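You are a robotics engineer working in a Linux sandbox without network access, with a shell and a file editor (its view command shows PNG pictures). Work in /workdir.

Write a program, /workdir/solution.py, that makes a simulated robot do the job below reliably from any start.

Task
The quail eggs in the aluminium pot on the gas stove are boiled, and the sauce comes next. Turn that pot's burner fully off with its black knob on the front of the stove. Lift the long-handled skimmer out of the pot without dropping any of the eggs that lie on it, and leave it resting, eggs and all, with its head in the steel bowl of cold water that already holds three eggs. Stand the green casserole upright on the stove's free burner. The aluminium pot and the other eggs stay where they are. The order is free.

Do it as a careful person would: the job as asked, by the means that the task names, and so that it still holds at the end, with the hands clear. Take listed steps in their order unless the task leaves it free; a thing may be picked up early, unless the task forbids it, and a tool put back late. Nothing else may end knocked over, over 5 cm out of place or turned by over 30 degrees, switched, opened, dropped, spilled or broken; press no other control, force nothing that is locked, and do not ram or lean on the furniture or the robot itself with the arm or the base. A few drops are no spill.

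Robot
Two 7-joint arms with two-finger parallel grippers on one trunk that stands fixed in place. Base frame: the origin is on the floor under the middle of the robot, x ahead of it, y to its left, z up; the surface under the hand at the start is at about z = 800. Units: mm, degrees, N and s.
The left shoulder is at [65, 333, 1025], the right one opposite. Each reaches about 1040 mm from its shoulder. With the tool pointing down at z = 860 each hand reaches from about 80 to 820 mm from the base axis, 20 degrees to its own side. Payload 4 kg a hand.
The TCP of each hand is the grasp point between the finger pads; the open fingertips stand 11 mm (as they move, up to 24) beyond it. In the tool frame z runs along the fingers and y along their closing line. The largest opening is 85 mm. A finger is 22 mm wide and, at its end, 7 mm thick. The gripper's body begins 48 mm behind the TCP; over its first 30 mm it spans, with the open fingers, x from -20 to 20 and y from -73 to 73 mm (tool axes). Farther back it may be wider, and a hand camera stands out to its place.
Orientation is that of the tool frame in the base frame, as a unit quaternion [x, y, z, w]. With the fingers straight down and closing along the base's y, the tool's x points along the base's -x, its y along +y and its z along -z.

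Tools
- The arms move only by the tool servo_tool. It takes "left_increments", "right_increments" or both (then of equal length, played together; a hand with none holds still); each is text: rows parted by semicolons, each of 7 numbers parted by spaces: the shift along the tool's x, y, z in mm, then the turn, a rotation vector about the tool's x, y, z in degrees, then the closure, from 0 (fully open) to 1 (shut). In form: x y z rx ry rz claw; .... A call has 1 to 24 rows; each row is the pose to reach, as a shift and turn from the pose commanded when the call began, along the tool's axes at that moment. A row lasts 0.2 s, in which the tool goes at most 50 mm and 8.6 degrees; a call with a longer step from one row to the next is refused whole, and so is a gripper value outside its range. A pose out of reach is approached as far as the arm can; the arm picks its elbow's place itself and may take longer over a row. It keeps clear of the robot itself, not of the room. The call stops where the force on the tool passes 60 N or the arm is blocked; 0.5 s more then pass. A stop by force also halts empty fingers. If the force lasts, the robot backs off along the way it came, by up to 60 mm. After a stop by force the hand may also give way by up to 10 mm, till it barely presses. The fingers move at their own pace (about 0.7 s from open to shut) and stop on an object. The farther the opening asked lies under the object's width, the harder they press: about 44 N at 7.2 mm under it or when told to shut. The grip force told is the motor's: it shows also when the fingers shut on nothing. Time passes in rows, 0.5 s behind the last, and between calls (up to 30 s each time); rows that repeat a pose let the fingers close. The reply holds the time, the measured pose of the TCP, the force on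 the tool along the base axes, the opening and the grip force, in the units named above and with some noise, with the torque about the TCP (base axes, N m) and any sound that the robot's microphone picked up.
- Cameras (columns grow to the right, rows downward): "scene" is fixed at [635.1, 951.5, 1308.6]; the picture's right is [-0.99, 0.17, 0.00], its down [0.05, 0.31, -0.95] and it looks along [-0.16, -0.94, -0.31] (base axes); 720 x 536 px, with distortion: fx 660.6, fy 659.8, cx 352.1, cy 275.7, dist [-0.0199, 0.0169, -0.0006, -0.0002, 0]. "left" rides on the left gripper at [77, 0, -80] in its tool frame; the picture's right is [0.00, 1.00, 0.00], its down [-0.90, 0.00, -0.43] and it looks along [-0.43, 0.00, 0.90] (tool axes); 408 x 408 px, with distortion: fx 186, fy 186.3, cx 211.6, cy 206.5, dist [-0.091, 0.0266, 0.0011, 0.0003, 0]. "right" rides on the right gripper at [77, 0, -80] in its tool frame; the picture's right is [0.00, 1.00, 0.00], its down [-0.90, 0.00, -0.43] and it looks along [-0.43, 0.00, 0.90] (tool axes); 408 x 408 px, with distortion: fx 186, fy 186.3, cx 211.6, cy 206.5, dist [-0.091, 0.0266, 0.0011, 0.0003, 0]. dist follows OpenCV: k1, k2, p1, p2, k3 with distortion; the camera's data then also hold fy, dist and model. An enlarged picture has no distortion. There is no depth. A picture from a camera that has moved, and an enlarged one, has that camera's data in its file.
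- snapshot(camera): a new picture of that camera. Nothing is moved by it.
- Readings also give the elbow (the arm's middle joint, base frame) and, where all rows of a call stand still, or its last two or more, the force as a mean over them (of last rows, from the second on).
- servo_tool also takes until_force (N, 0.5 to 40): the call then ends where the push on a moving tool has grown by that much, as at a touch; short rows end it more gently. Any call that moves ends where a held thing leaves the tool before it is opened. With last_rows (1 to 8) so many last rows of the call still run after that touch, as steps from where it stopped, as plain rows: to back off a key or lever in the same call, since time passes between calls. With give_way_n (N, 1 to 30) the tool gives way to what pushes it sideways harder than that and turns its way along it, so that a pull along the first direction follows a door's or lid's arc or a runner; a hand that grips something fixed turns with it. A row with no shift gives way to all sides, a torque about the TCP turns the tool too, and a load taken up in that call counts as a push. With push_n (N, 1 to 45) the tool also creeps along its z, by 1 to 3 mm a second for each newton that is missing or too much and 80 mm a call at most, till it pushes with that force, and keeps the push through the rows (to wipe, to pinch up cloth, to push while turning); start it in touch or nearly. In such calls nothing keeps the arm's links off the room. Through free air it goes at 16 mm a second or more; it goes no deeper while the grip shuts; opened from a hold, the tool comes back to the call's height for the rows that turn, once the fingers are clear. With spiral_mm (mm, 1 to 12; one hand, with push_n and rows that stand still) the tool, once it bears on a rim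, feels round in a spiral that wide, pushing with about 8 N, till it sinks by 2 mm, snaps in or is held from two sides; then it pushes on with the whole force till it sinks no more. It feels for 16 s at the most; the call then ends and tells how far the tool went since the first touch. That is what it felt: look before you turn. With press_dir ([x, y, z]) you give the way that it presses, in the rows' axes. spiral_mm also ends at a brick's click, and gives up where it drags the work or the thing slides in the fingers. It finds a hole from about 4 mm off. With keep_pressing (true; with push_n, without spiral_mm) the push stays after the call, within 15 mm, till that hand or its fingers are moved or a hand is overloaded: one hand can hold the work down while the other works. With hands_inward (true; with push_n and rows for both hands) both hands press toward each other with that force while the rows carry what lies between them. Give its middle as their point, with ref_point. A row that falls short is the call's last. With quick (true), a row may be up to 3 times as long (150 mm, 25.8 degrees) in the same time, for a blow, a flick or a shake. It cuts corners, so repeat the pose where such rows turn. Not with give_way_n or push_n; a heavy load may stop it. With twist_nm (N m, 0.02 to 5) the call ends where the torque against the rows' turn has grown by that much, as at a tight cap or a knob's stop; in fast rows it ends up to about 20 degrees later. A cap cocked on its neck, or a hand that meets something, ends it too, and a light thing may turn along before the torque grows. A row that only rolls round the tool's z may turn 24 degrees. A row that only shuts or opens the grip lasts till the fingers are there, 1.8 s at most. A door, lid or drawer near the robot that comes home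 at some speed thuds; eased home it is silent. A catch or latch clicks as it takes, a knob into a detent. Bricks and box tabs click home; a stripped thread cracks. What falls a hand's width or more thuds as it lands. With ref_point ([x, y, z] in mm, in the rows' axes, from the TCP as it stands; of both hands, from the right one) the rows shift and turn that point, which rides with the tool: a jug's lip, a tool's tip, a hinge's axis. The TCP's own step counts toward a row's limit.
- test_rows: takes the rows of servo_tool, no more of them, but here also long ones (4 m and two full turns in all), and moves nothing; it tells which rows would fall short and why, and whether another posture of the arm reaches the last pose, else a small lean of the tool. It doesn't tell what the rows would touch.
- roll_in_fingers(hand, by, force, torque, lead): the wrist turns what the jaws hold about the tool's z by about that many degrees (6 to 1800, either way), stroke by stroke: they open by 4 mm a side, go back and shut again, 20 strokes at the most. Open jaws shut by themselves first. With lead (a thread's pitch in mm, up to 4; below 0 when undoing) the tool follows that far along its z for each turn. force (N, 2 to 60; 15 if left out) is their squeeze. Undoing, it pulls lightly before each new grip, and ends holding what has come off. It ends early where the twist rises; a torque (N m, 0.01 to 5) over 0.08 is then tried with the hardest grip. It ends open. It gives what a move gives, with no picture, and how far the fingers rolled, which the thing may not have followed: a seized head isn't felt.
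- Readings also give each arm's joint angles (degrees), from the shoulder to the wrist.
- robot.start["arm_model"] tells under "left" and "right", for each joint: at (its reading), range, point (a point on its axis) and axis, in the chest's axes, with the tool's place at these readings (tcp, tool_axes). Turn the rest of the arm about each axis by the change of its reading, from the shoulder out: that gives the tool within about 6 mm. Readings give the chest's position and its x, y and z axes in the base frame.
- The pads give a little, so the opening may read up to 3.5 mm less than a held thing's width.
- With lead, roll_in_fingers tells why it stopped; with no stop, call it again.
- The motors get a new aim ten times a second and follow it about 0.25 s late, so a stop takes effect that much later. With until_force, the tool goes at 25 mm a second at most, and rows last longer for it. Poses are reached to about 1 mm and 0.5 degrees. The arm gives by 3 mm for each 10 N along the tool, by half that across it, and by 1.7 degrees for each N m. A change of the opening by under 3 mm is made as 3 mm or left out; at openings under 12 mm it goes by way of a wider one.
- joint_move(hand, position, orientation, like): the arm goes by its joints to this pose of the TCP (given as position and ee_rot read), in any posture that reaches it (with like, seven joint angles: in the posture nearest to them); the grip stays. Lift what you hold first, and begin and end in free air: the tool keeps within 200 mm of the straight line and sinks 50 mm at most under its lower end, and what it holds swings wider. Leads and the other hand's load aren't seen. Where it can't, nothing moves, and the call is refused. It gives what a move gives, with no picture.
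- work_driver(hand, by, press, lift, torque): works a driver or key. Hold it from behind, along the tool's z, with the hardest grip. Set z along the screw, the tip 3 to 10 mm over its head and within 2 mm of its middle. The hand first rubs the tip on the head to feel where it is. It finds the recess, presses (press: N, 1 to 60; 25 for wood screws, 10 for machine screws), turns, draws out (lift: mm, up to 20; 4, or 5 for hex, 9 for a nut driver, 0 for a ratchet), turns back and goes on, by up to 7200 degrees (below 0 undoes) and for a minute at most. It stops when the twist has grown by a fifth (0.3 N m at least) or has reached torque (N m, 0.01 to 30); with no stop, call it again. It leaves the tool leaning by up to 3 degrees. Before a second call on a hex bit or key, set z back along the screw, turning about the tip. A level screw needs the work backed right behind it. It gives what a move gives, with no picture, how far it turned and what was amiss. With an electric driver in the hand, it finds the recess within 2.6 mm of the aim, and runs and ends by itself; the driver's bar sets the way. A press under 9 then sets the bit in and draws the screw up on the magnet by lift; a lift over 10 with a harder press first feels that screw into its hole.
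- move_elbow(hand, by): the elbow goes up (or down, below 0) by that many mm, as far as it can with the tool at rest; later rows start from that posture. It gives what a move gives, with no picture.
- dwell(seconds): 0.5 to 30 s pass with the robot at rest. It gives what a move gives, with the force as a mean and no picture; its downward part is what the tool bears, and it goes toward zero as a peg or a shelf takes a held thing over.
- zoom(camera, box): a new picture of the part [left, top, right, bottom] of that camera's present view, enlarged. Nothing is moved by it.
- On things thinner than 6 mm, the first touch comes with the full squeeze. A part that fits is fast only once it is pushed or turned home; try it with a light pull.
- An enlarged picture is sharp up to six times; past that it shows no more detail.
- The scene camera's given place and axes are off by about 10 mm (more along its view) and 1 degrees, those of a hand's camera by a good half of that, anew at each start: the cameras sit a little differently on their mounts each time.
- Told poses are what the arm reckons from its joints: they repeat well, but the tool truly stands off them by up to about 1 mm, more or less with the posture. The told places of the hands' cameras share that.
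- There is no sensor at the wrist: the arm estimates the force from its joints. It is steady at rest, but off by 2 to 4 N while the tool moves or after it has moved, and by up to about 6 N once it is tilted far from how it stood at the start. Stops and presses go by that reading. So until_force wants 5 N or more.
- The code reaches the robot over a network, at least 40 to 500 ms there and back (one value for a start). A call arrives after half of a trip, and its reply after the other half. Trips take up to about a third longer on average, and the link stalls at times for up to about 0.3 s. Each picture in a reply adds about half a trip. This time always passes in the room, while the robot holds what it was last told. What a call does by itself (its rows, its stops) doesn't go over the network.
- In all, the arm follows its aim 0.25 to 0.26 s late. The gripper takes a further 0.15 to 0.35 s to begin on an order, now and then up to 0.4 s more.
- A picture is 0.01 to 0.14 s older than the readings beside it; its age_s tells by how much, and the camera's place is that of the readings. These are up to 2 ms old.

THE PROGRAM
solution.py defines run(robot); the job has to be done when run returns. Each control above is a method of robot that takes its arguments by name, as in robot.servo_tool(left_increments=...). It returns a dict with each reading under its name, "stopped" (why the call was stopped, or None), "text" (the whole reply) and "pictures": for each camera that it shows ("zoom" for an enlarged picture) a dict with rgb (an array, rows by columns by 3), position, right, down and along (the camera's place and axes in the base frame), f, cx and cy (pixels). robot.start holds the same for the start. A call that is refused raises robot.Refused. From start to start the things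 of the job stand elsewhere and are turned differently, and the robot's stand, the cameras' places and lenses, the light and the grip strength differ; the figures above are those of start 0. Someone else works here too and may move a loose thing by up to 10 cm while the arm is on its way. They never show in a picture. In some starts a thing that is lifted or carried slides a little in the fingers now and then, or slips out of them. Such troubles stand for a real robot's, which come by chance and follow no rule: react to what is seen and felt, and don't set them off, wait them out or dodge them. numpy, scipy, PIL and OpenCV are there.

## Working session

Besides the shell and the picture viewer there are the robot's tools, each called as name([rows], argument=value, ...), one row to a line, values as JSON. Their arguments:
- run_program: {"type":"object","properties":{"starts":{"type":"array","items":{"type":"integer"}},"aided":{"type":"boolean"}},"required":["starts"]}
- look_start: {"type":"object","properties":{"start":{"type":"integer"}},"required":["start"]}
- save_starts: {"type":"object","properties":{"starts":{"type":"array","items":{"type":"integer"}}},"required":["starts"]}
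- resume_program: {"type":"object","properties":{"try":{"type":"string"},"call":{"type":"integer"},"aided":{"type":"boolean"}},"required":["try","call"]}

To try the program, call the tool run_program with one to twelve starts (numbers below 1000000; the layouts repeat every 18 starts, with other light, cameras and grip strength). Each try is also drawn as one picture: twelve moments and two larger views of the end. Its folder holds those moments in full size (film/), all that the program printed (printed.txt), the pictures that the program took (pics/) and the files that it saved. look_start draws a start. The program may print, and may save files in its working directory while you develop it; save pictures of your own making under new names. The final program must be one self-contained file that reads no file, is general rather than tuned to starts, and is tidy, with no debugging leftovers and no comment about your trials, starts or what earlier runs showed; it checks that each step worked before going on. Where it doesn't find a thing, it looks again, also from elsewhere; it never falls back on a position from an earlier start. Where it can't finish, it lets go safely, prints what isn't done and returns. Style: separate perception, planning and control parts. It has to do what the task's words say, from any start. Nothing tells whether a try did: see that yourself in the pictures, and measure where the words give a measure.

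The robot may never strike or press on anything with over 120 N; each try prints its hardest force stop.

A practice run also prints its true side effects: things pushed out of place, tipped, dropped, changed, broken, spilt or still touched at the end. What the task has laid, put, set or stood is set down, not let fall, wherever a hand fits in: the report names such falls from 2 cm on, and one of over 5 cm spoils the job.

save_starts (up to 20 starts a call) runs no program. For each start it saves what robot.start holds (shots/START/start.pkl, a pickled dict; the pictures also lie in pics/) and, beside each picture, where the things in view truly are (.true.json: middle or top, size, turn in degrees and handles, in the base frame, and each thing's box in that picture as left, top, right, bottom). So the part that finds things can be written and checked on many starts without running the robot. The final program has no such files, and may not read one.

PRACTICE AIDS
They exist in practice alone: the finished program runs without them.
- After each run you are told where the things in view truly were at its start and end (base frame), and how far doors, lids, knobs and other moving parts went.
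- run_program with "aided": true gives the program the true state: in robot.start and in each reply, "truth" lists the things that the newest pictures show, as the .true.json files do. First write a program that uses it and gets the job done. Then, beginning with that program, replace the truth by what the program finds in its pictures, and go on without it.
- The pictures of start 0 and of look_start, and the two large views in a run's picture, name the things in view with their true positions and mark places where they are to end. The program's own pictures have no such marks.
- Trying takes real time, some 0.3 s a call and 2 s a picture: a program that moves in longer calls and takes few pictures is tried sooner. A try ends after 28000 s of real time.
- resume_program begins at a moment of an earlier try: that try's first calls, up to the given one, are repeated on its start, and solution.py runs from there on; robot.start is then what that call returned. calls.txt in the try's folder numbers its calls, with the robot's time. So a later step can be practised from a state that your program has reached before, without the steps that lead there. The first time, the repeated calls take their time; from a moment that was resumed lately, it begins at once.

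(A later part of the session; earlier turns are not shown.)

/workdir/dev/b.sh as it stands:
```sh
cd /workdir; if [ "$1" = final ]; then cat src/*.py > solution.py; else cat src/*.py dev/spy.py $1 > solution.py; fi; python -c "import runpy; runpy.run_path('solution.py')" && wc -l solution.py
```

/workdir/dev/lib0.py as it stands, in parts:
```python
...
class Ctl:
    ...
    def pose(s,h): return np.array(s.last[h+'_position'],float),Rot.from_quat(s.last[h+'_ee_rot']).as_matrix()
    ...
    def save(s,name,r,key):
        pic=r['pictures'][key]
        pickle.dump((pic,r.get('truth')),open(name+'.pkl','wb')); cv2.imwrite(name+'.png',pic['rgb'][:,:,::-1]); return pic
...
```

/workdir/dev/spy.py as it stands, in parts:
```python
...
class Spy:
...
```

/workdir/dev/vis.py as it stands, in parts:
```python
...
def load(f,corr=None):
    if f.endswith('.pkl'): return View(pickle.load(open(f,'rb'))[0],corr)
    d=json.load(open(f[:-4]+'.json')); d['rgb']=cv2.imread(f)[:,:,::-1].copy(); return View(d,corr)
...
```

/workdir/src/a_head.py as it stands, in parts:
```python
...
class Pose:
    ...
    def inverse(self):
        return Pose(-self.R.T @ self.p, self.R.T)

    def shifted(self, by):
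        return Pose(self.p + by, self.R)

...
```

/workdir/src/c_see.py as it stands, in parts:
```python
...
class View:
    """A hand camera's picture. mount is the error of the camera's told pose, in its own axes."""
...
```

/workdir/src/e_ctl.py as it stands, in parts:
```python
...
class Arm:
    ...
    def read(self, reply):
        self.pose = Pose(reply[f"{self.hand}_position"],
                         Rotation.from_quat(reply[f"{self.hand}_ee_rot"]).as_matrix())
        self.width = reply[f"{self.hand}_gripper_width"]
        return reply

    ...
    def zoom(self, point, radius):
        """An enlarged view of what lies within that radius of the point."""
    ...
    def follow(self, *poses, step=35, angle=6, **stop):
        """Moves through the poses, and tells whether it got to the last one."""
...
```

View /workdir/runs/022_start117/film.png

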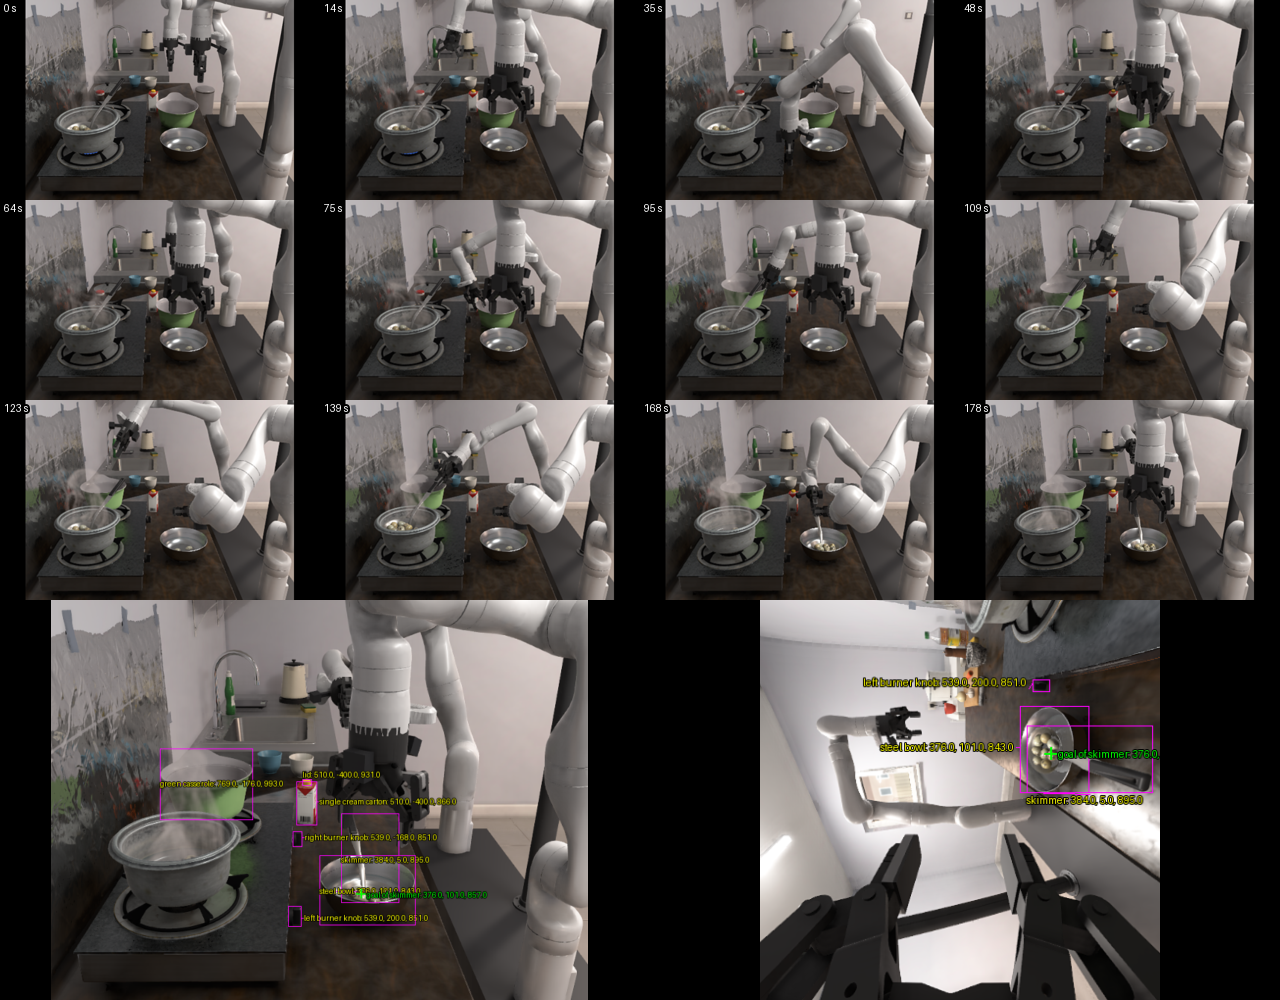

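```bash
cd /workdir; python - <<'EOF'
import cv2,numpy as np,json
d='runs/022_start117/pics/'
ims=[]
for n in ['094_left','097_left','099_zoom','104_left','106_left','113_zoom']:
    im=cv2.imread(d+n+'.png')
    if 'left' in n: im=im[140:280,140:280]
    if n=='113_zoom': im=im[190:400,100:310]
    im=cv2.resize(im,(460,460),interpolation=cv2.INTER_CUBIC); cv2.putText(im,n,(3,14),0,0.5,(0,255,255),1); ims.append(im)
cv2.imwrite('dev/m.jpg',np.vstack([np.hstack(ims[:3]),np.hstack(ims[3:])]))
EOF
```

```text
(no output)
```

View /workdir/dev/m.jpg

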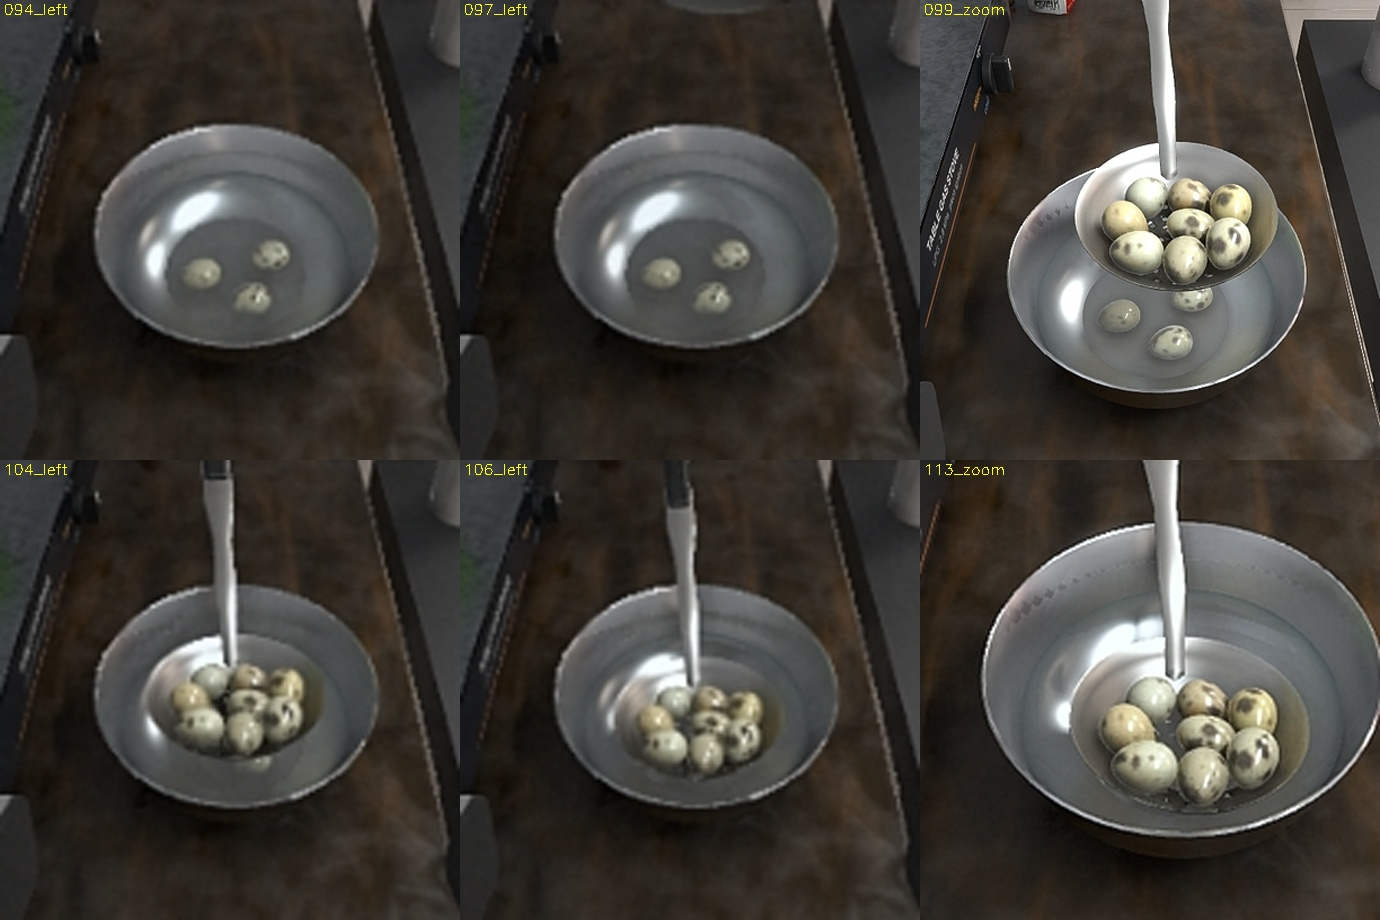

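```bash
cd /workdir; python - <<'EOF'
import pickle,glob
d='runs/018_start9'
for f in sorted(glob.glob(d+'/p*.pkl')):
    pic,t=pickle.load(open(f,'rb'))
    e=[x for x in t or [] if 'egg' in x['name']]
    if e: print(f[-8:],len(e),[[int(c) for c in x['centre']] for x in e][:12])
print(e[0])
EOF
cat > dev/probe_eggs.py <<'EOF'

def run(robot):
    global _log
    _log=open('dbg.txt','w'); r=Spy(robot)
    def eggs(rep,tag): print(tag,[([int(c) for c in x['centre']],x.get('yaw'),x.get('tilt')) for x in rep.get('truth',[]) if 'egg' in x['name'] and x['centre'][2]<835], [([int(c) for c in x['centre']]) for x in rep.get('truth',[]) if 'egg' in x['name'] and x['centre'][0]>600])
    def arm(h):
        a=Arm.__new__(Arm); a.robot,a.hand,a.trail,a.mount=r,h,[],np.zeros(6); a.read(rep); a.opening=0 if h=='right' else 85
        a.lens=View(robot.snapshot(camera=h)['pictures'][h],a.mount,85); a.camera=a.pose.inverse()@a.lens.told; return a
    rep=robot.dwell(seconds=0.5); R=arm('right'); L=arm('left')
    R.follow(R.pose.shifted(Z*60),step=3); R.follow(R.pose.shifted(Z*160),step=8)
    eggs(robot.snapshot(camera='left'),'after'); L.zoom(np.array([376,101,830.]),120)
EOF
sh dev/b.sh dev/probe_eggs.py
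```

```text
p008.pkl 2 [[795, 177, 979], [772, 196, 975]]
p012.pkl 3 [[795, 177, 979], [772, 196, 975], [821, 192, 979]]
p015.pkl 3 [[772, 196, 975], [758, 222, 981], [795, 177, 979]]
p018.pkl 8 [[758, 222, 981], [772, 196, 975], [777, 248, 985], [787, 221, 975], [795, 177, 979], [810, 240, 980], [821, 192, 979], [828, 217, 980]]
p030.pkl 4 [[772, 196, 975], [758, 222, 981], [795, 177, 979], [787, 221, 975]]
p070.pkl 4 [[795, 177, 979], [772, 196, 975], [758, 222, 981], [821, 192, 979]]
p088.pkl 5 [[758, 222, 981], [772, 196, 975], [795, 177, 979], [777, 248, 985], [787, 221, 975]]
p106.pkl 5 [[758, 222, 981], [772, 196, 975], [795, 177, 979], [777, 248, 985], [787, 221, 975]]
p124.pkl 5 [[758, 222, 981], [772, 196, 975], [795, 177, 979], [777, 248, 985], [787, 221, 975]]
p134.pkl 3 [[758, 222, 981], [777, 248, 985], [772, 196, 975]]
p136.pkl 3 [[758, 222, 981], [777, 248, 985], [772, 196, 975]]
p139.pkl 8 [[795, 177, 979], [772, 196, 975], [758, 222, 981], [821, 192, 979], [787, 221, 975], [777, 248, 985], [828, 217, 980], [810, 240, 980]]
p141.pkl 7 [[795, 177, 979], [772, 196, 975], [821, 192, 979], [758, 222, 981], [787, 221, 975], [828, 217, 980], [777, 248, 985]]
p144.pkl 5 [[795, 177, 979], [772, 196, 975], [758, 222, 981], [821, 192, 979], [787, 221, 975]]
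p151.pkl 8 [[799, 180, 1103], [776, 199, 1099], [763, 225, 1106], [825, 195, 1104], [791, 221, 1100], [784, 248, 1109], [831, 220, 1106], [811, 242, 1105]]
p153.pkl 8 [[378, 138, 1105], [406, 131, 1107], [352, 129, 1110], [373, 109, 1101], [415, 106, 1105], [347, 98, 1107], [401, 79, 1103], [371, 83, 1100]]
p155.pkl 8 [[401, 80, 938], [371, 84, 935], [346, 98, 941], [378, 139, 940], [414, 107, 940], [406, 131, 942], [352, 130, 945], [372, 110, 936]]
p164.pkl 8 [[370, 152, 856], [398, 145, 859], [344, 142, 858], [407, 121, 855], [365, 123, 849], [339, 111, 851], [394, 94, 850], [364, 98, 844]]
{'name': 'quail egg', 'centre': [370.0, 152.0, 856.0], 'size': [34.0, 27.0, 27.0], 'yaw': 73.0, 'tilt': 82, 'foot_top_z': [837.0, 875.0]}
1176 solution.py
```

resume_program(try="022_start117", call=84, aided=true)

```text
start 117: the program ran to its end; ended at 175 s after 7 calls; force stops 0; side effects: quail egg was pushed out of place; quail egg was pushed out of place; skimmer is still touched; picture: runs/023_start117/film.png
truly, at the start (base frame, mm): left burner knob middle [539.0, 200.0, 851.0], turned to 100.0 degrees (shut 0.0, open 160.0); skimmer middle [735.0, 113.0, 1042.0], turned -121.0 degrees; steel bowl middle [376.0, 101.0, 843.0], turned 19.0 degrees; green casserole middle [380.0, -220.0, 865.0], turned -90.0 degrees; right burner top [765.0, -168.0, 928.0], turned -90.0 degrees; right burner knob middle [539.0, -168.0, 851.0], turned to 0.0 degrees (shut 0.0, open 160.0); lid middle [510.0, -400.0, 931.0], turned -100.0 degrees; single cream carton middle [510.0, -400.0, 866.0], turned -100.0 degrees; burner cap middle [765.0, -168.0, 908.0], turned -90.0 degrees; pan support middle [772.0, -178.0, 910.0], turned -54.0 degrees
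truly, at the end (base frame, mm): left burner knob middle [539.0, 200.0, 851.0], turned to 0.0 degrees (shut 0.0, open 160.0); skimmer middle [385.0, -1.0, 1117.0], turned -86.0 degrees; steel bowl middle [376.0, 101.0, 843.0], turned 19.0 degrees; green casserole middle [769.0, -176.0, 993.0], turned 110.0 degrees; quail egg middle [370.0, 153.0, 1083.0], turned 76.0 degrees; quail egg middle [400.0, 147.0, 1083.0], turned -4.0 degrees; quail egg middle [344.0, 143.0, 1086.0], turned 73.0 degrees; quail egg middle [365.0, 124.0, 1075.0], turned -23.0 degrees; quail egg middle [407.0, 123.0, 1077.0], turned 149.0 degrees; quail egg middle [339.0, 112.0, 1079.0], turned 90.0 degrees; quail egg middle [364.0, 99.0, 1070.0], turned 154.0 degrees; quail egg middle [394.0, 97.0, 1072.0], turned -123.0 degrees; right burner knob middle [539.0, -168.0, 851.0], turned to 0.0 degrees (shut 0.0, open 160.0); lid middle [510.0, -400.0, 931.0], turned -100.0 degrees; single cream carton middle [510.0, -400.0, 866.0], turned -100.0 degrees; aluminium pot middle [765.0, 200.0, 984.0], turned -90.0 degrees
truly, parts that move: left burner knob turns from 0 (shut) to 160 (open) degrees: 100 at the start, -0 to 100 on the way, 0 at the end; right burner knob turns from 0 (shut) to 160 (open) degrees: 0 at the start, 0 to 0 on the way, 0 at the end
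after [] []
```

```bash
cd /workdir; ls; ls dev runs | head -80; ls runs/023_start117 runs/023_start117/pics | head -60; cat dev/probe_eggs.py
```

```text
dev
pics
runs
shots
solution.py
src
start0
dev:
b.sh
ba1.py
ba2.py
ba3.py
ba4.py
cal1.py
cal2.py
chk.py
corr0_right.npy
e1.py
e2.py
e3.py
e4.py
e5.py
e6.py
e7.py
e8.py
ev.py
faultA.py
faultAB.py
faultB.py
faultC.py
final_v1.py
g.py
geo.py
hands.jpg
kin.py
lib0.py
list.py
m.jpg
m2.jpg
mont.py
mounts.pkl
probe_eggs.py
pv.py
scenes0.jpg
scenes1.jpg
slide.py
spy.py
t1.py
t10.py
t11.py
t12.py
t2.py
t3.py
t4.py
t5.py
t6.py
t7.py
t8.py
t9.py
t9b.py
tab.py
vis.py

runs:
002_start0
003_start0
004_start0
005_start0
006_start4
007_start4
008_start4
009_start0
009_start1
009_start2
009_start3
010_start10
010_start5
010_start6
010_start7
010_start8
010_start9
011_start11
011_start12
011_start13
011_start14
011_start15
011_start16
runs/023_start117:
calls.txt
dbg.txt
film
film.png
p003.jpg
p003.pkl
pics
printed.txt
solution.py

runs/023_start117/pics:
107_left.json
107_left.png
109_right.json
109_right.png
110_left.json
110_left.png
114_left.json
114_left.png
115_zoom.json
115_zoom.png

def run(robot):
    global _log
    _log=open('dbg.txt','w'); r=Spy(robot)
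    def eggs(rep,tag): print(tag,[([int(c) for c in x['centre']],x.get('yaw'),x.get('tilt')) for x in rep.get('truth',[]) if 'egg' in x['name'] and x['centre'][2]<835], [([int(c) for c in x['centre']]) for x in rep.get('truth',[]) if 'egg' in x['name'] and x['centre'][0]>600])
    def arm(h):
        a=Arm.__new__(Arm); a.robot,a.hand,a.trail,a.mount=r,h,[],np.zeros(6); a.read(rep); a.opening=0 if h=='right' else 85
        a.lens=View(robot.snapshot(camera=h)['pictures'][h],a.mount,85); a.camera=a.pose.inverse()@a.lens.told; return a
    rep=robot.dwell(seconds=0.5); R=arm('right'); L=arm('left')
    R.follow(R.pose.shifted(Z*60),step=3); R.follow(R.pose.shifted(Z*160),step=8)
    eggs(robot.snapshot(camera='left'),'after'); L.zoom(np.array([376,101,830.]),120)
```

```bash
cd /workdir; cat src/d_plan.py src/f_job.py
```

```text
# ---------------------------------------------------------------------------------------------
# Planning: where the cameras and the hands go
# ---------------------------------------------------------------------------------------------

DOWN = axes(-Z, -X)
SAFE_Z = 1180
RIGHT_SHOULDER = np.array([65, -333, 1025])
WRIST = np.array([0, 0, -310])
HOME = {"left": (Pose([420, 480, SAFE_Z], turn(Z, 50) @ DOWN), [-22, 10, 0, 76, 0, 94, 152]),
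        "right": (Pose([420, -60, SAFE_Z], DOWN), [38, 12, 0, 72, 0, 96, 142])}


def gaze(eye, target, down):
    """A camera at the eye that looks at the target, with its picture's down turned that way."""
    along = unit(np.subtract(target, eye))
    return Pose(eye, axes(along, np.cross(down, along)))


# Camera poses in the stove's frame. The wrist rolls from down = X to -X by way of HALF_ROLLED.
HALF_ROLLED = gaze([-140, -20, 460], [-40, -60, 100], -Y)
BURNER_GAZES = [gaze([-300, 0, 380], [0, 0, 100], X), HALF_ROLLED,
                gaze([-50, -20, 400], [0, 0, 100], -X)]
KNOB_GAZE = gaze([-330, 60, 360], [-240, 368, 70], -Z)
CASSEROLE_GAZE = gaze([-110, 0, 560], [-50, 0, 260], -X)
SKIMMER_GAZES = [gaze([-110, 150, 570], [-40, 230, 200], -X),
                 gaze([-60, 40, 530], [-50, 230, 250], -X)]


def bowl_gaze(place):
    return gaze(place + [0, 280, 430], place + Z * BOWL_HEIGHT, -Z)


def backed(tool, by):
    return tool @ Pose(-Z * by)


def subdivide(poses, step, angle):
    """Rows that lead from the first pose through the others in steps of at most that size."""
    rows = []
    for start, end in zip(poses, poses[1:]):
        count = max(1, int(np.ceil((start.gap(end) / [step, angle]).max())))
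        rows += [start.nudged(start.offset(end) * k / count) for k in range(1, count + 1)]
    return rows


@dataclass
class Post:
    """An obstacle, taken for an upright cylinder."""
    place: np.ndarray
    radius: float
    height: float


def clearance(tool, opening, stove, posts):
    """The least gap between a hand, taken for a row of balls, and the stove or the posts."""
    balls = [(0, side * (opening / 2 + out), z, radius) for side in (-1, 1)
             for out, z, radius in ((2, 6, 11), (6, -15, 14), (14, -38, 18), (18, -62, 22))]
    balls += [(77, 0, -85, 32)] + [(0, 0, z, 50) for z in range(-110, -311, -50)]
    balls = np.array(balls)
    points = tool.at(balls[:, :3])
    local = stove.inverse().at(points)
    gaps = [(STOVE_FRONT - local[:, 0], local[:, 2] - STOVE_TOP)]
    for post in [*posts, Post(stove.at(FREE_KNOB), KNOB_RADIUS, KNOB_TOP)]:
        apart = points - post.place
        gaps.append((np.hypot(*apart.T[:2]) - post.radius, apart[:, 2] - post.height))
    return (np.linalg.norm(np.maximum(gaps, 0), axis=1) - balls[:, 3]).min()


def knob_pose(stove, aside=0, above=0, twist=0):
    return stove @ Pose(KNOB_GRIP, turn(X, twist)) @ Pose([0, aside, 6 + above], DOWN)


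def room_for_knob(stove, bowl):
    """The shift of the bowl that lets the fingers down past its rim to the knob, or None."""
    middle = (stove.inverse().at(bowl.p) - KNOB_GRIP) * [1, 1, 0]
    away = middle - np.clip(middle, [-11, -32, 0], [11, 40, 0])
    lacking = BOWL_RADIUS - np.linalg.norm(away)
    return stove.R @ unit(away) * (lacking + 10) if lacking > 0 else None


def bowl_drag(bowl, shift):
    """Poses for shut fingers: inside the bowl's rim, and having drawn it along by the shift."""
    way = unit(shift)
    tips = Pose(bowl.p + way * 78 + Z * (BOWL_HEIGHT - 20), axes(way * 0.36 - Z, np.cross(Z, way)))
    inside = backed(tips, 24)
    return inside, inside.shifted(way * 12 + shift)


RIM_OPENING, RIM_STANDOFF, CARRY_HEIGHT = 50, 70, 78


def rim_grasp(place, side):
    """The pinch on the casserole's wall, on the side with that bearing from its middle."""
    out = heading(side)
    return Pose(place + out * 106 + Z * 96, axes(-out * 0.45 - Z, np.cross(Z, out)))


def rim_approach(place, side):
    grasp = rim_grasp(place, side)
    standoff = backed(grasp, RIM_STANDOFF)
    return standoff.shifted(Z * 70), standoff, grasp


def rim_sides(casserole, stove, posts):
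    """The sides to pinch the casserole on, the best first: off its ears, roomy, easy to reach."""
    costs = {}
    for side in range(-190, 61, 5):
        off_ear = abs(wrap(side - casserole.yaw, 180))
        poses = rim_approach(casserole.p, side)
        room = min(clearance(pose, RIM_OPENING, stove, posts) for pose in poses)
        wrist = poses[-1].at(WRIST) - RIGHT_SHOULDER
        if off_ear >= 45 and room > 0 and np.linalg.norm(wrist) < 720:
            costs[side] = (((90 - off_ear) / 22) ** 2 + (max(22 - room, 0) / 7) ** 2
                           + (max(360 - np.hypot(*wrist[:2]), 0) / 60) ** 2)
    return sorted(costs, key=costs.get)


def rim_path(*stations):
    """Grasp poses that take the casserole from the first (place, side) through the others."""
    path = []
    for (start, first), (end, last) in zip(stations, stations[1:]):
        shares = np.linspace(0, 1, int(abs(last - first) / 17) + 2)[1:]
        path += [rim_grasp(start + (end - start) * k, first + (last - first) * k) for k in shares]
    return path


def casserole_route(place, side, stove):
    """Two legs: up to the carrying height, and on to stand on the burner, held from the front."""
    goal, front = stove.at(Z * BURNER_TOP), stove.yaw - 180
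    rise = goal[2] + CARRY_HEIGHT - place[2]
    raised = (place + Z * rise, min(side, -60))
    return (rim_path(*((place + Z * z, side) for z in (0, 40, min(100, rise))), raised),
            rim_path(raised, (goal + stove.R @ [-20, -60, CARRY_HEIGHT], front),
                     (goal + Z * 40, front), (goal, front)))


HANDLE_GRASP = Pose([0, 0, 0], axes(-ALONG_GRIP, Y))
HANDLE_OPENING, HANDLE_STANDOFF = 45, 110
SKIMMER_LIFT, HOVER_HEIGHT = 115, 150


def skimmer_hold(head, bearing, pitch=0):
    """The tool's pose with the skimmer's head there and its handle that way, pitched down."""
    return Pose(head, turn(Z, bearing) @ turn(Y, pitch)) @ Pose(-HEAD_MIDDLE) @ HANDLE_GRASP


def skimmer_carry(tool, place, bearing):
    """Level poses that start and stop gently, from the tool's pose to right over the place."""
    held = tool @ HANDLE_GRASP.inverse()
    start, first = held.at(HEAD_MIDDLE), held.yaw
    way = (place - start) * [1, 1, 0]
    shares = np.linspace(0, 1, int(np.clip(np.linalg.norm(way) / 16, 6, 24)) + 1)[1:]
    return [skimmer_hold(start + way * k, first + wrap(bearing - first) * k)
            for k in shares ** 2 * (3 - 2 * shares)]


def skimmer_descent(place, bearing):
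    """Poses from hovering over the bowl to having the head in it and the shank at its rim."""
    return [skimmer_hold(place - heading(bearing) * beyond + Z * height, bearing, pitch)
            for beyond, height, pitch in ((0, HOVER_HEIGHT, 0), (17, 95, 9), (13, 65, 9))]


def handle_bearing(place, stove, posts):
    """The way for the handle to point from the bowl, so that the hand has room; None if none."""
    easiest = np.degrees(np.arcsin((400 - place[0]) / 590)) - 90
    costs = {}
    for bearing in easiest + np.arange(-40, 41, 5):
        release = skimmer_descent(place, bearing)[-1]
        room = min(clearance(backed(release, by), RIM_OPENING, stove, posts) for by in (0, 40, 80))
        if room > 0:
            costs[bearing] = abs(bearing - easiest) - 2 * min(room, 25)
    return min(costs, key=costs.get, default=None)


# ---------------------------------------------------------------------------------------------
# The job
# ---------------------------------------------------------------------------------------------

ATTEMPTS = 5


class Job:
    def __init__(self, robot):
        self.robot = robot
        self.left, self.right = Arm(robot, "left"), Arm(robot, "right")
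        self.stove = self.bowl = self.casserole = self.carton = None
        self.let_go_at = None  # the skimmer's pose, once it has been laid in the bowl

    def attempt(self, step):
        """Runs a step till it has worked; gives the last trouble if it never does, else None."""
        for _ in range(ATTEMPTS):
            try:
                step()
                return None
            except (Trouble, self.robot.Refused) as trouble:
                reason = str(trouble)
            print(f"Letting go and backing off: {reason}.")
            for arm in (self.left, self.right):
                try:
                    arm.recover()
                except self.robot.Refused:
                    pass
        return reason

    def posts(self, *names):
        """Those of the named things that have been seen, as obstacles."""
        sizes = {"bowl": (BOWL_RADIUS, BOWL_HEIGHT), "carton": (CARTON_RADIUS, CARTON_HEIGHT),
                 "casserole": (CASSEROLE_RADIUS, CASSEROLE_HEIGHT)}
        return [Post(getattr(self, name).p, *sizes[name]) for name in names if getattr(self, name)]

    def counter_views(self):
        """Views of the counter from one place after another, with the point under the hand."""
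        for aside in (0, -170, 130):
            self.right.follow(HOME["right"][0].shifted(Y * aside))
            yield self.right.look(), np.array([*self.right.pose.p[:2], COUNTER_Z])

    def find_stove(self):
        right = self.right
        self.left.go_home()
        right.go_home()
        for view, under in self.counter_views():
            burner = find_burner(view, under + [370, -100, 0])
            if burner:
                break
        else:
            raise Trouble("the free burner was not seen")
        rough, views = upright([*burner.p[:2], COUNTER_Z]), []
        for camera in BURNER_GAZES:
            right.aim(rough @ camera)
            views.append(right.look())
        right.aim(rough @ HALF_ROLLED, rough @ KNOB_GAZE)
        self.stove = survey_stove(views, right.zoom(rough.at(KNOB_GRIP + Z * 20), 160), rough)
        if not self.stove:
            raise Trouble("the stove was not made out")

    def turn_burner_off(self):
        """One finger pushes the knob's bar down; then both press it upright, against its stop."""
        left, right, stove = self.left, self.right, self.stove
        right.aim(stove @ KNOB_GAZE)
        left.opening = 36
        left.move(knob_pose(stove, 6, 200))
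        self.clear_knob()
        left.move(knob_pose(stove, 6, 64), step=20)
        left.move(knob_pose(stove, 6), step=4, until_force=14)
        left.opening = 22
        left.work(knob_pose(stove), step=2)
        left.grip(6)
        left.work(knob_pose(stove, twist=2), angle=1)
        left.work(knob_pose(stove), angle=1)
        pressed_upright = 8 < left.width < 13
        left.grip(30)
        left.withdraw(80)
        left.go_home()
        if not pressed_upright or flame_area(right.look(), stove) > 20:
            raise Trouble("the knob did not reach its off stop")

    def clear_knob(self):
        """Draws the bowl back a little if its rim would be in the fingers' way."""
        left, stove = self.left, self.stove
        around = stove.at(LIT_BURNER - X * 400)
        for _ in range(3):
            self.bowl = (find_bowl(self.right.look(), around, (150, 260))
                         or find_bowl(left.look(), around, (150, 260)))
            shift = room_for_knob(stove, self.bowl) if self.bowl else None
            if shift is None:
                return
            inside, drawn = bowl_drag(self.bowl, shift)
            before, opening, left.opening = left.pose, left.opening, 0
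            left.move(backed(inside, 120), backed(inside, 50))
            left.move(inside, step=5, until_force=10)
            left.move(drawn, step=2, until_force=25)
            left.move(drawn.shifted(-unit(shift) * 8), step=3)
            left.move(backed(left.pose, 120), step=15)
            left.opening = opening
            left.move(before)
        raise Trouble("the bowl is in the way of the knob")

    def locate_casserole(self):
        """Looks for the casserole on the counter, noting what is around it, then on the burner."""
        self.right.withdraw(0)
        self.right.go_home()
        for view, under in self.counter_views():
            self.casserole = find_casserole(view, under + [-50, -90, 0], (180, 340))
            if self.casserole:
                bowl = find_bowl(view, under + [-50, 150, 0], (180, 380), self.casserole)
                self.bowl, self.carton = bowl or self.bowl, find_carton(view) or self.carton
                return
        self.right.aim(self.stove @ HALF_ROLLED, self.stove @ CASSEROLE_GAZE)
        self.casserole = find_casserole(self.right.look(), self.stove.at(Z * BURNER_TOP), 110)
        if not self.casserole:
            raise Trouble("the casserole was not seen")

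    def casserole_is_on_burner(self):
        return np.linalg.norm(self.casserole.p - self.stove.at(Z * BURNER_TOP)) < 18

    def choose_side(self):
        """The best side of the casserole from which the arm can carry it all the way."""
        place = self.casserole.p
        for side in rim_sides(self.casserole, self.stove, self.posts("bowl", "carton")):
            up, across = casserole_route(place, side, self.stove)
            if self.right.reaches([*rim_approach(place, side), *up, *across]):
                return side
        raise Trouble("no side of the casserole can be reached")

    def reach_casserole(self):
        """Brings the open fingers to the casserole's wall, following it if it has been moved."""
        right = self.right
        right.opening = RIM_OPENING
        for _ in range(4):
            planned = self.casserole
            side = self.choose_side()
            above, standoff, _ = rim_approach(planned.p, side)
            right.move(above, standoff)
            self.casserole = find_casserole(right.look(), planned.p, 120)
            if not self.casserole:
                raise Trouble("the casserole was lost from sight")
            if (np.linalg.norm(self.casserole.p - planned.p) < 8
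                    and abs(wrap(self.casserole.yaw - planned.yaw, 180)) < 8):
                right.move(*rim_approach(self.casserole.p, side)[1:], step=6, until_force=12)
                return side
            right.move(above)
        raise Trouble("the casserole does not keep still")

    def move_casserole(self):
        right = self.right
        self.locate_casserole()
        if self.casserole_is_on_burner():
            return
        side = self.reach_casserole()
        (lifted, *up), (*across, standing) = casserole_route(self.casserole.p, side, self.stove)
        right.take(3.5, 16)
        right.move(lifted, step=6)
        right.move(*up, step=18, angle=5)
        if wall_swing(right.look()) > MOST_SWING:
            raise Trouble("the casserole has slid in the fingers")
        right.move(*across, step=18, angle=5)
        right.set_down(standing)
        right.release()
        right.follow(backed(right.pose, 110), step=12)
        self.casserole = find_casserole(right.look(), self.stove.at(Z * BURNER_TOP), 110)
        if not self.casserole or not self.casserole_is_on_burner():
            raise Trouble("the casserole does not stand on the middle of the burner")
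        right.withdraw(60)

    def watch_bowl(self):
        """Aims the left camera at the bowl."""
        places = [self.bowl.p] if self.bowl else []
        for place in places + [np.array([370, y, COUNTER_Z]) for y in (250, 400, 50)]:
            self.left.aim(bowl_gaze(place))
            bowl = find_bowl(self.left.look(), place, 200, self.casserole)
            if bowl:
                self.bowl = bowl
                self.left.aim(bowl_gaze(bowl.p))
                return
        raise Trouble("the bowl was not seen")

    def follow_bowl(self):
        bowl = find_bowl(self.left.look(), self.bowl.p, 130, self.casserole)
        if not bowl:
            raise Trouble("the bowl was lost from sight")
        self.bowl = bowl
        bearing = handle_bearing(bowl.p, self.stove, self.posts("carton", "casserole"))
        if bearing is None:
            raise Trouble("there is no room for the skimmer's handle")
        return bearing

    def take_skimmer(self):
        """Pinches the end of the skimmer's grip from above and below, with the hand behind it."""
        right, stove, views = self.right, self.stove, []
        right.aim(stove @ HALF_ROLLED)
        for camera in SKIMMER_GAZES:
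            right.aim(stove @ camera)
            views.append(right.zoom(stove.at([-60, 230, 260]), 170))
        skimmer = find_skimmer_in_pot(views, stove)
        if not skimmer:
            raise Trouble("the skimmer was not seen in the pot")
        grasp = upright(skimmer.p, skimmer.yaw) @ HANDLE_GRASP
        right.opening = HANDLE_OPENING
        right.move(backed(grasp, HANDLE_STANDOFF))
        right.raise_elbow()
        again = find_skimmer_in_pot([right.zoom(skimmer.at(ALONG_GRIP * -30), 100)], stove)
        if not again or abs(skimmer.offset(again)[1]) > 13:
            raise Trouble("the skimmer is no longer where it was seen")
        right.move(backed(grasp, 60), step=12)
        right.move(grasp, step=5, until_force=10)
        right.grip(20)
        right.take(8, 14)
        right.move(grasp.shifted(Z * 20), step=3)
        right.move(grasp.shifted(Z * SKIMMER_LIFT), step=8)

    def dip_skimmer(self, place, bearing):
        """Lowers the head into the bowl while that stays put; tells whether it got there."""
        left, right = self.left, self.right
        descent = skimmer_descent(place, bearing)
        right.move(descent[0], step=12)
        view = left.zoom(place + Z * 110, 150)
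        bowl = confirm_bowl(view, self.bowl)
        if not bowl:
            return False
        aimed_at = bowl.p + Z * HOVER_HEIGHT
        head = find_head(view, aimed_at)
        correction = 0 if head is None else aimed_at - head
        hover, *stations = [pose.shifted(correction) for pose in descent]
        right.move(hover, step=4)
        for pose in stations:
            right.follow(pose, step=3, angle=0.6, until_force=8)
            arrived = right.holding and right.pose.gap(pose)[0] < 15
            if not arrived or not confirm_bowl(left.look(), self.bowl):
                right.move(hover, step=6, angle=1)
                return False
        return True

    def carry_skimmer(self):
        """Carries the head over the bowl and down into it, steering by the left camera."""
        right = self.right
        for _ in range(4):
            bearing = self.follow_bowl()
            place = np.array([*self.bowl.p[:2], self.stove.p[2]])
            way = skimmer_carry(right.pose, place, bearing)
            right.move(*way, step=45)
            if confirm_bowl(self.left.look(), self.bowl) and self.dip_skimmer(place, bearing):
                return
            right.move(way[-1], step=8, angle=1)
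        raise Trouble("the skimmer's head could not be lowered into the bowl")

    def move_skimmer(self):
        left, right = self.left, self.right
        self.watch_bowl()
        if not self.let_go_at:
            self.follow_bowl()
            self.take_skimmer()
            self.carry_skimmer()
            self.let_go_at = right.pose @ HANDLE_GRASP.inverse()
            right.release()
            right.withdraw(80)
        view = left.zoom(self.let_go_at.at(HEAD_MIDDLE * 0.6), 250)
        skimmer = find_laid_skimmer(view, self.let_go_at)
        if not skimmer or np.linalg.norm((skimmer.at(HEAD_MIDDLE) - self.bowl.p)[:2]) > 60:
            raise Trouble("the skimmer is not seen lying with its head in the bowl")
        if egg_area(view, self.bowl) < LOADED_AREA:
            raise Trouble("the skimmer's eggs are not seen in the bowl")
        left.go_home()


def run(robot):
    job = Job(robot)
    trouble = job.attempt(job.find_stove)
    if trouble:
        print(f"Nothing is done: {trouble}.")
        return
    for step, aim in ((job.turn_burner_off, "turning the burner off"),
                      (job.move_casserole, "standing the casserole on the free burner"),
                      (job.move_skimmer, "laying the skimmer in the bowl")):
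        trouble = job.attempt(step)
        print(f"Not done: {aim} ({trouble})." if trouble else f"Done: {aim}.")
```

```bash
cd /workdir; cat runs/023_start117/printed.txt; tail -30 runs/023_start117/calls.txt | cut -c1-200; ls runs/022_start117/pics | tail -30; python3 -c "
from PIL import Image
fs=['runs/022_start117/pics/'+f for f in sorted(__import__('os').listdir('runs/022_start117/pics')) if f.endswith('png')]
print(fs[-10:])
"
```

```text
after [] []
62 121.9 s zoom
63 123.3 s servo_tool
64 123.4 s zoom
65 126.6 s servo_tool
66 127.5 s move_elbow
67 127.6 s zoom
68 130.3 s servo_tool
69 133.2 s servo_tool
70 134.6 s servo_tool
71 136.8 s servo_tool
72 138.7 s servo_tool
73 141.7 s servo_tool
74 141.8 s snapshot
75 148.2 s servo_tool
76 148.3 s snapshot
77 151.9 s servo_tool
78 152.0 s zoom
79 153.8 s servo_tool
80 159.1 s servo_tool
81 161.5 s servo_tool
82 161.6 s snapshot
83 164.4 s servo_tool
84 164.5 s snapshot
85 165.6 s dwell
86 165.7 s snapshot
87 165.8 s snapshot
88 170.4 s servo_tool
89 175.0 s servo_tool
90 175.1 s snapshot
91 175.2 s zoom
044_right.json
044_right.png
048_right.json
048_right.png
056_right.json
056_right.png
067_right.json
067_right.png
072_left.json
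072_left.png
074_left.json
074_left.png
079_zoom.json
079_zoom.png
082_zoom.json
082_zoom.png
085_zoom.json
085_zoom.png
094_left.json
094_left.png
097_left.json
097_left.png
099_zoom.json
099_zoom.png
104_left.json
104_left.png
106_left.json
106_left.png
113_zoom.json
113_zoom.png
['runs/022_start117/pics/074_left.png', 'runs/022_start117/pics/079_zoom.png', 'runs/022_start117/pics/082_zoom.png', 'runs/022_start117/pics/085_zoom.png', 'runs/022_start117/pics/094_left.png', 'runs/022_start117/pics/097_left.png', 'runs/022_start117/pics/099_zoom.png', 'runs/022_start117/pics/104_left.png', 'runs/022_start117/pics/106_left.png', 'runs/022_start117/pics/113_zoom.png']
```

View /workdir/runs/023_start117/pics/115_zoom.png

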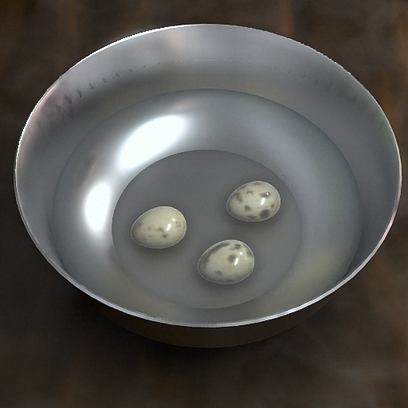

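```bash
cd /workdir; python3 -c "
from PIL import Image
import json, numpy as np
d='runs/022_start117/pics/'
ims=[]
for f,box in [('074_left',None),('094_left',None),('097_left',None),('099_zoom',None),('104_left',None),('106_left',None),('113_zoom',None)]:
    im=Image.open(d+f+'.png').convert('RGB')
    if 'left' in f: im=im.crop((150,150,275,275)).resize((408,408),Image.LANCZOS)
    ims.append(im)
ims.append(Image.open('runs/023_start117/pics/114_left.png').convert('RGB').crop((150,150,275,275)).resize((408,408),Image.LANCZOS))
W=Image.new('RGB',(408*4,816))
for i,im in enumerate(ims): W.paste(im.resize((408,408)),((i%4)*408,(i//4)*408))
W.save('dev/m.jpg',quality=90)
"; cat runs/022_start117/printed.txt; ls runs/022_start117; cat runs/022_start117/calls.txt | tail -14
```

```text
Done: turning the burner off.
Done: standing the casserole on the free burner.
Done: laying the skimmer in the bowl.
calls.txt
film
film.png
pics
printed.txt
solution.py
79 153.8 s servo_tool
80 159.1 s servo_tool
81 161.5 s servo_tool
82 161.6 s snapshot
83 164.4 s servo_tool
84 164.5 s snapshot
85 165.7 s servo_tool
86 166.9 s servo_tool
87 168.1 s servo_tool
88 170.1 s servo_tool
89 172.8 s servo_tool
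90 172.8 s zoom
91 176.8 s joint_move
92 177.6 s servo_tool
```

View /workdir/dev/m.jpg

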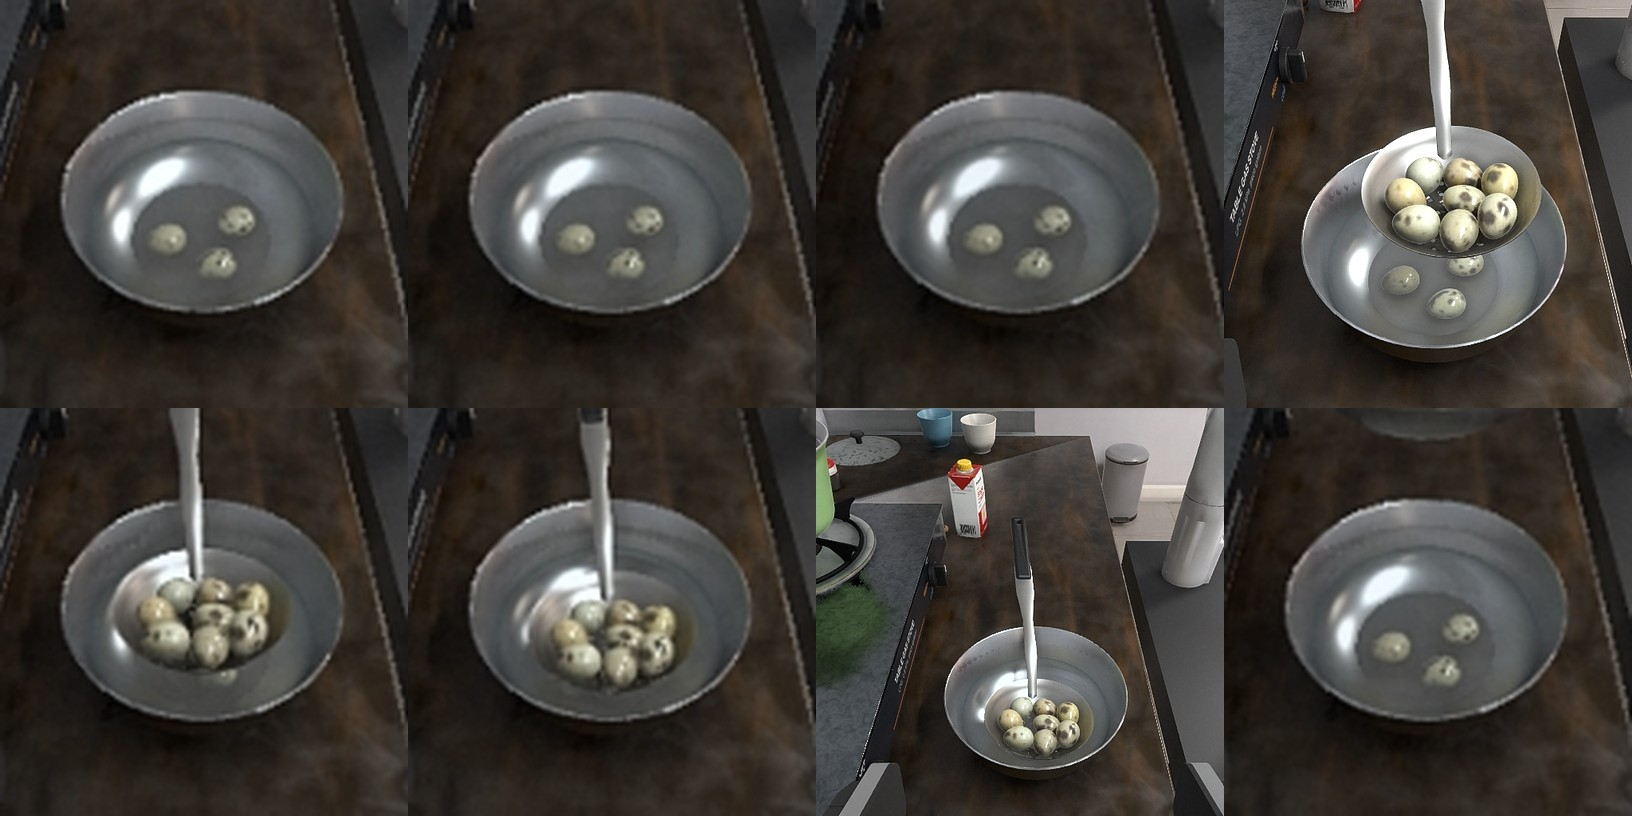

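save_starts(starts=[117,9,45,135])

```text
shots/117: start.pkl, pics/000_scene.true.json, pics/000_right.true.json, pics/000_left.true.json
shots/9: start.pkl, pics/000_scene.true.json, pics/000_right.true.json, pics/000_left.true.json
shots/45: start.pkl, pics/000_scene.true.json, pics/000_right.true.json, pics/000_left.true.json
shots/135: start.pkl, pics/000_scene.true.json, pics/000_right.true.json, pics/000_left.true.json
```

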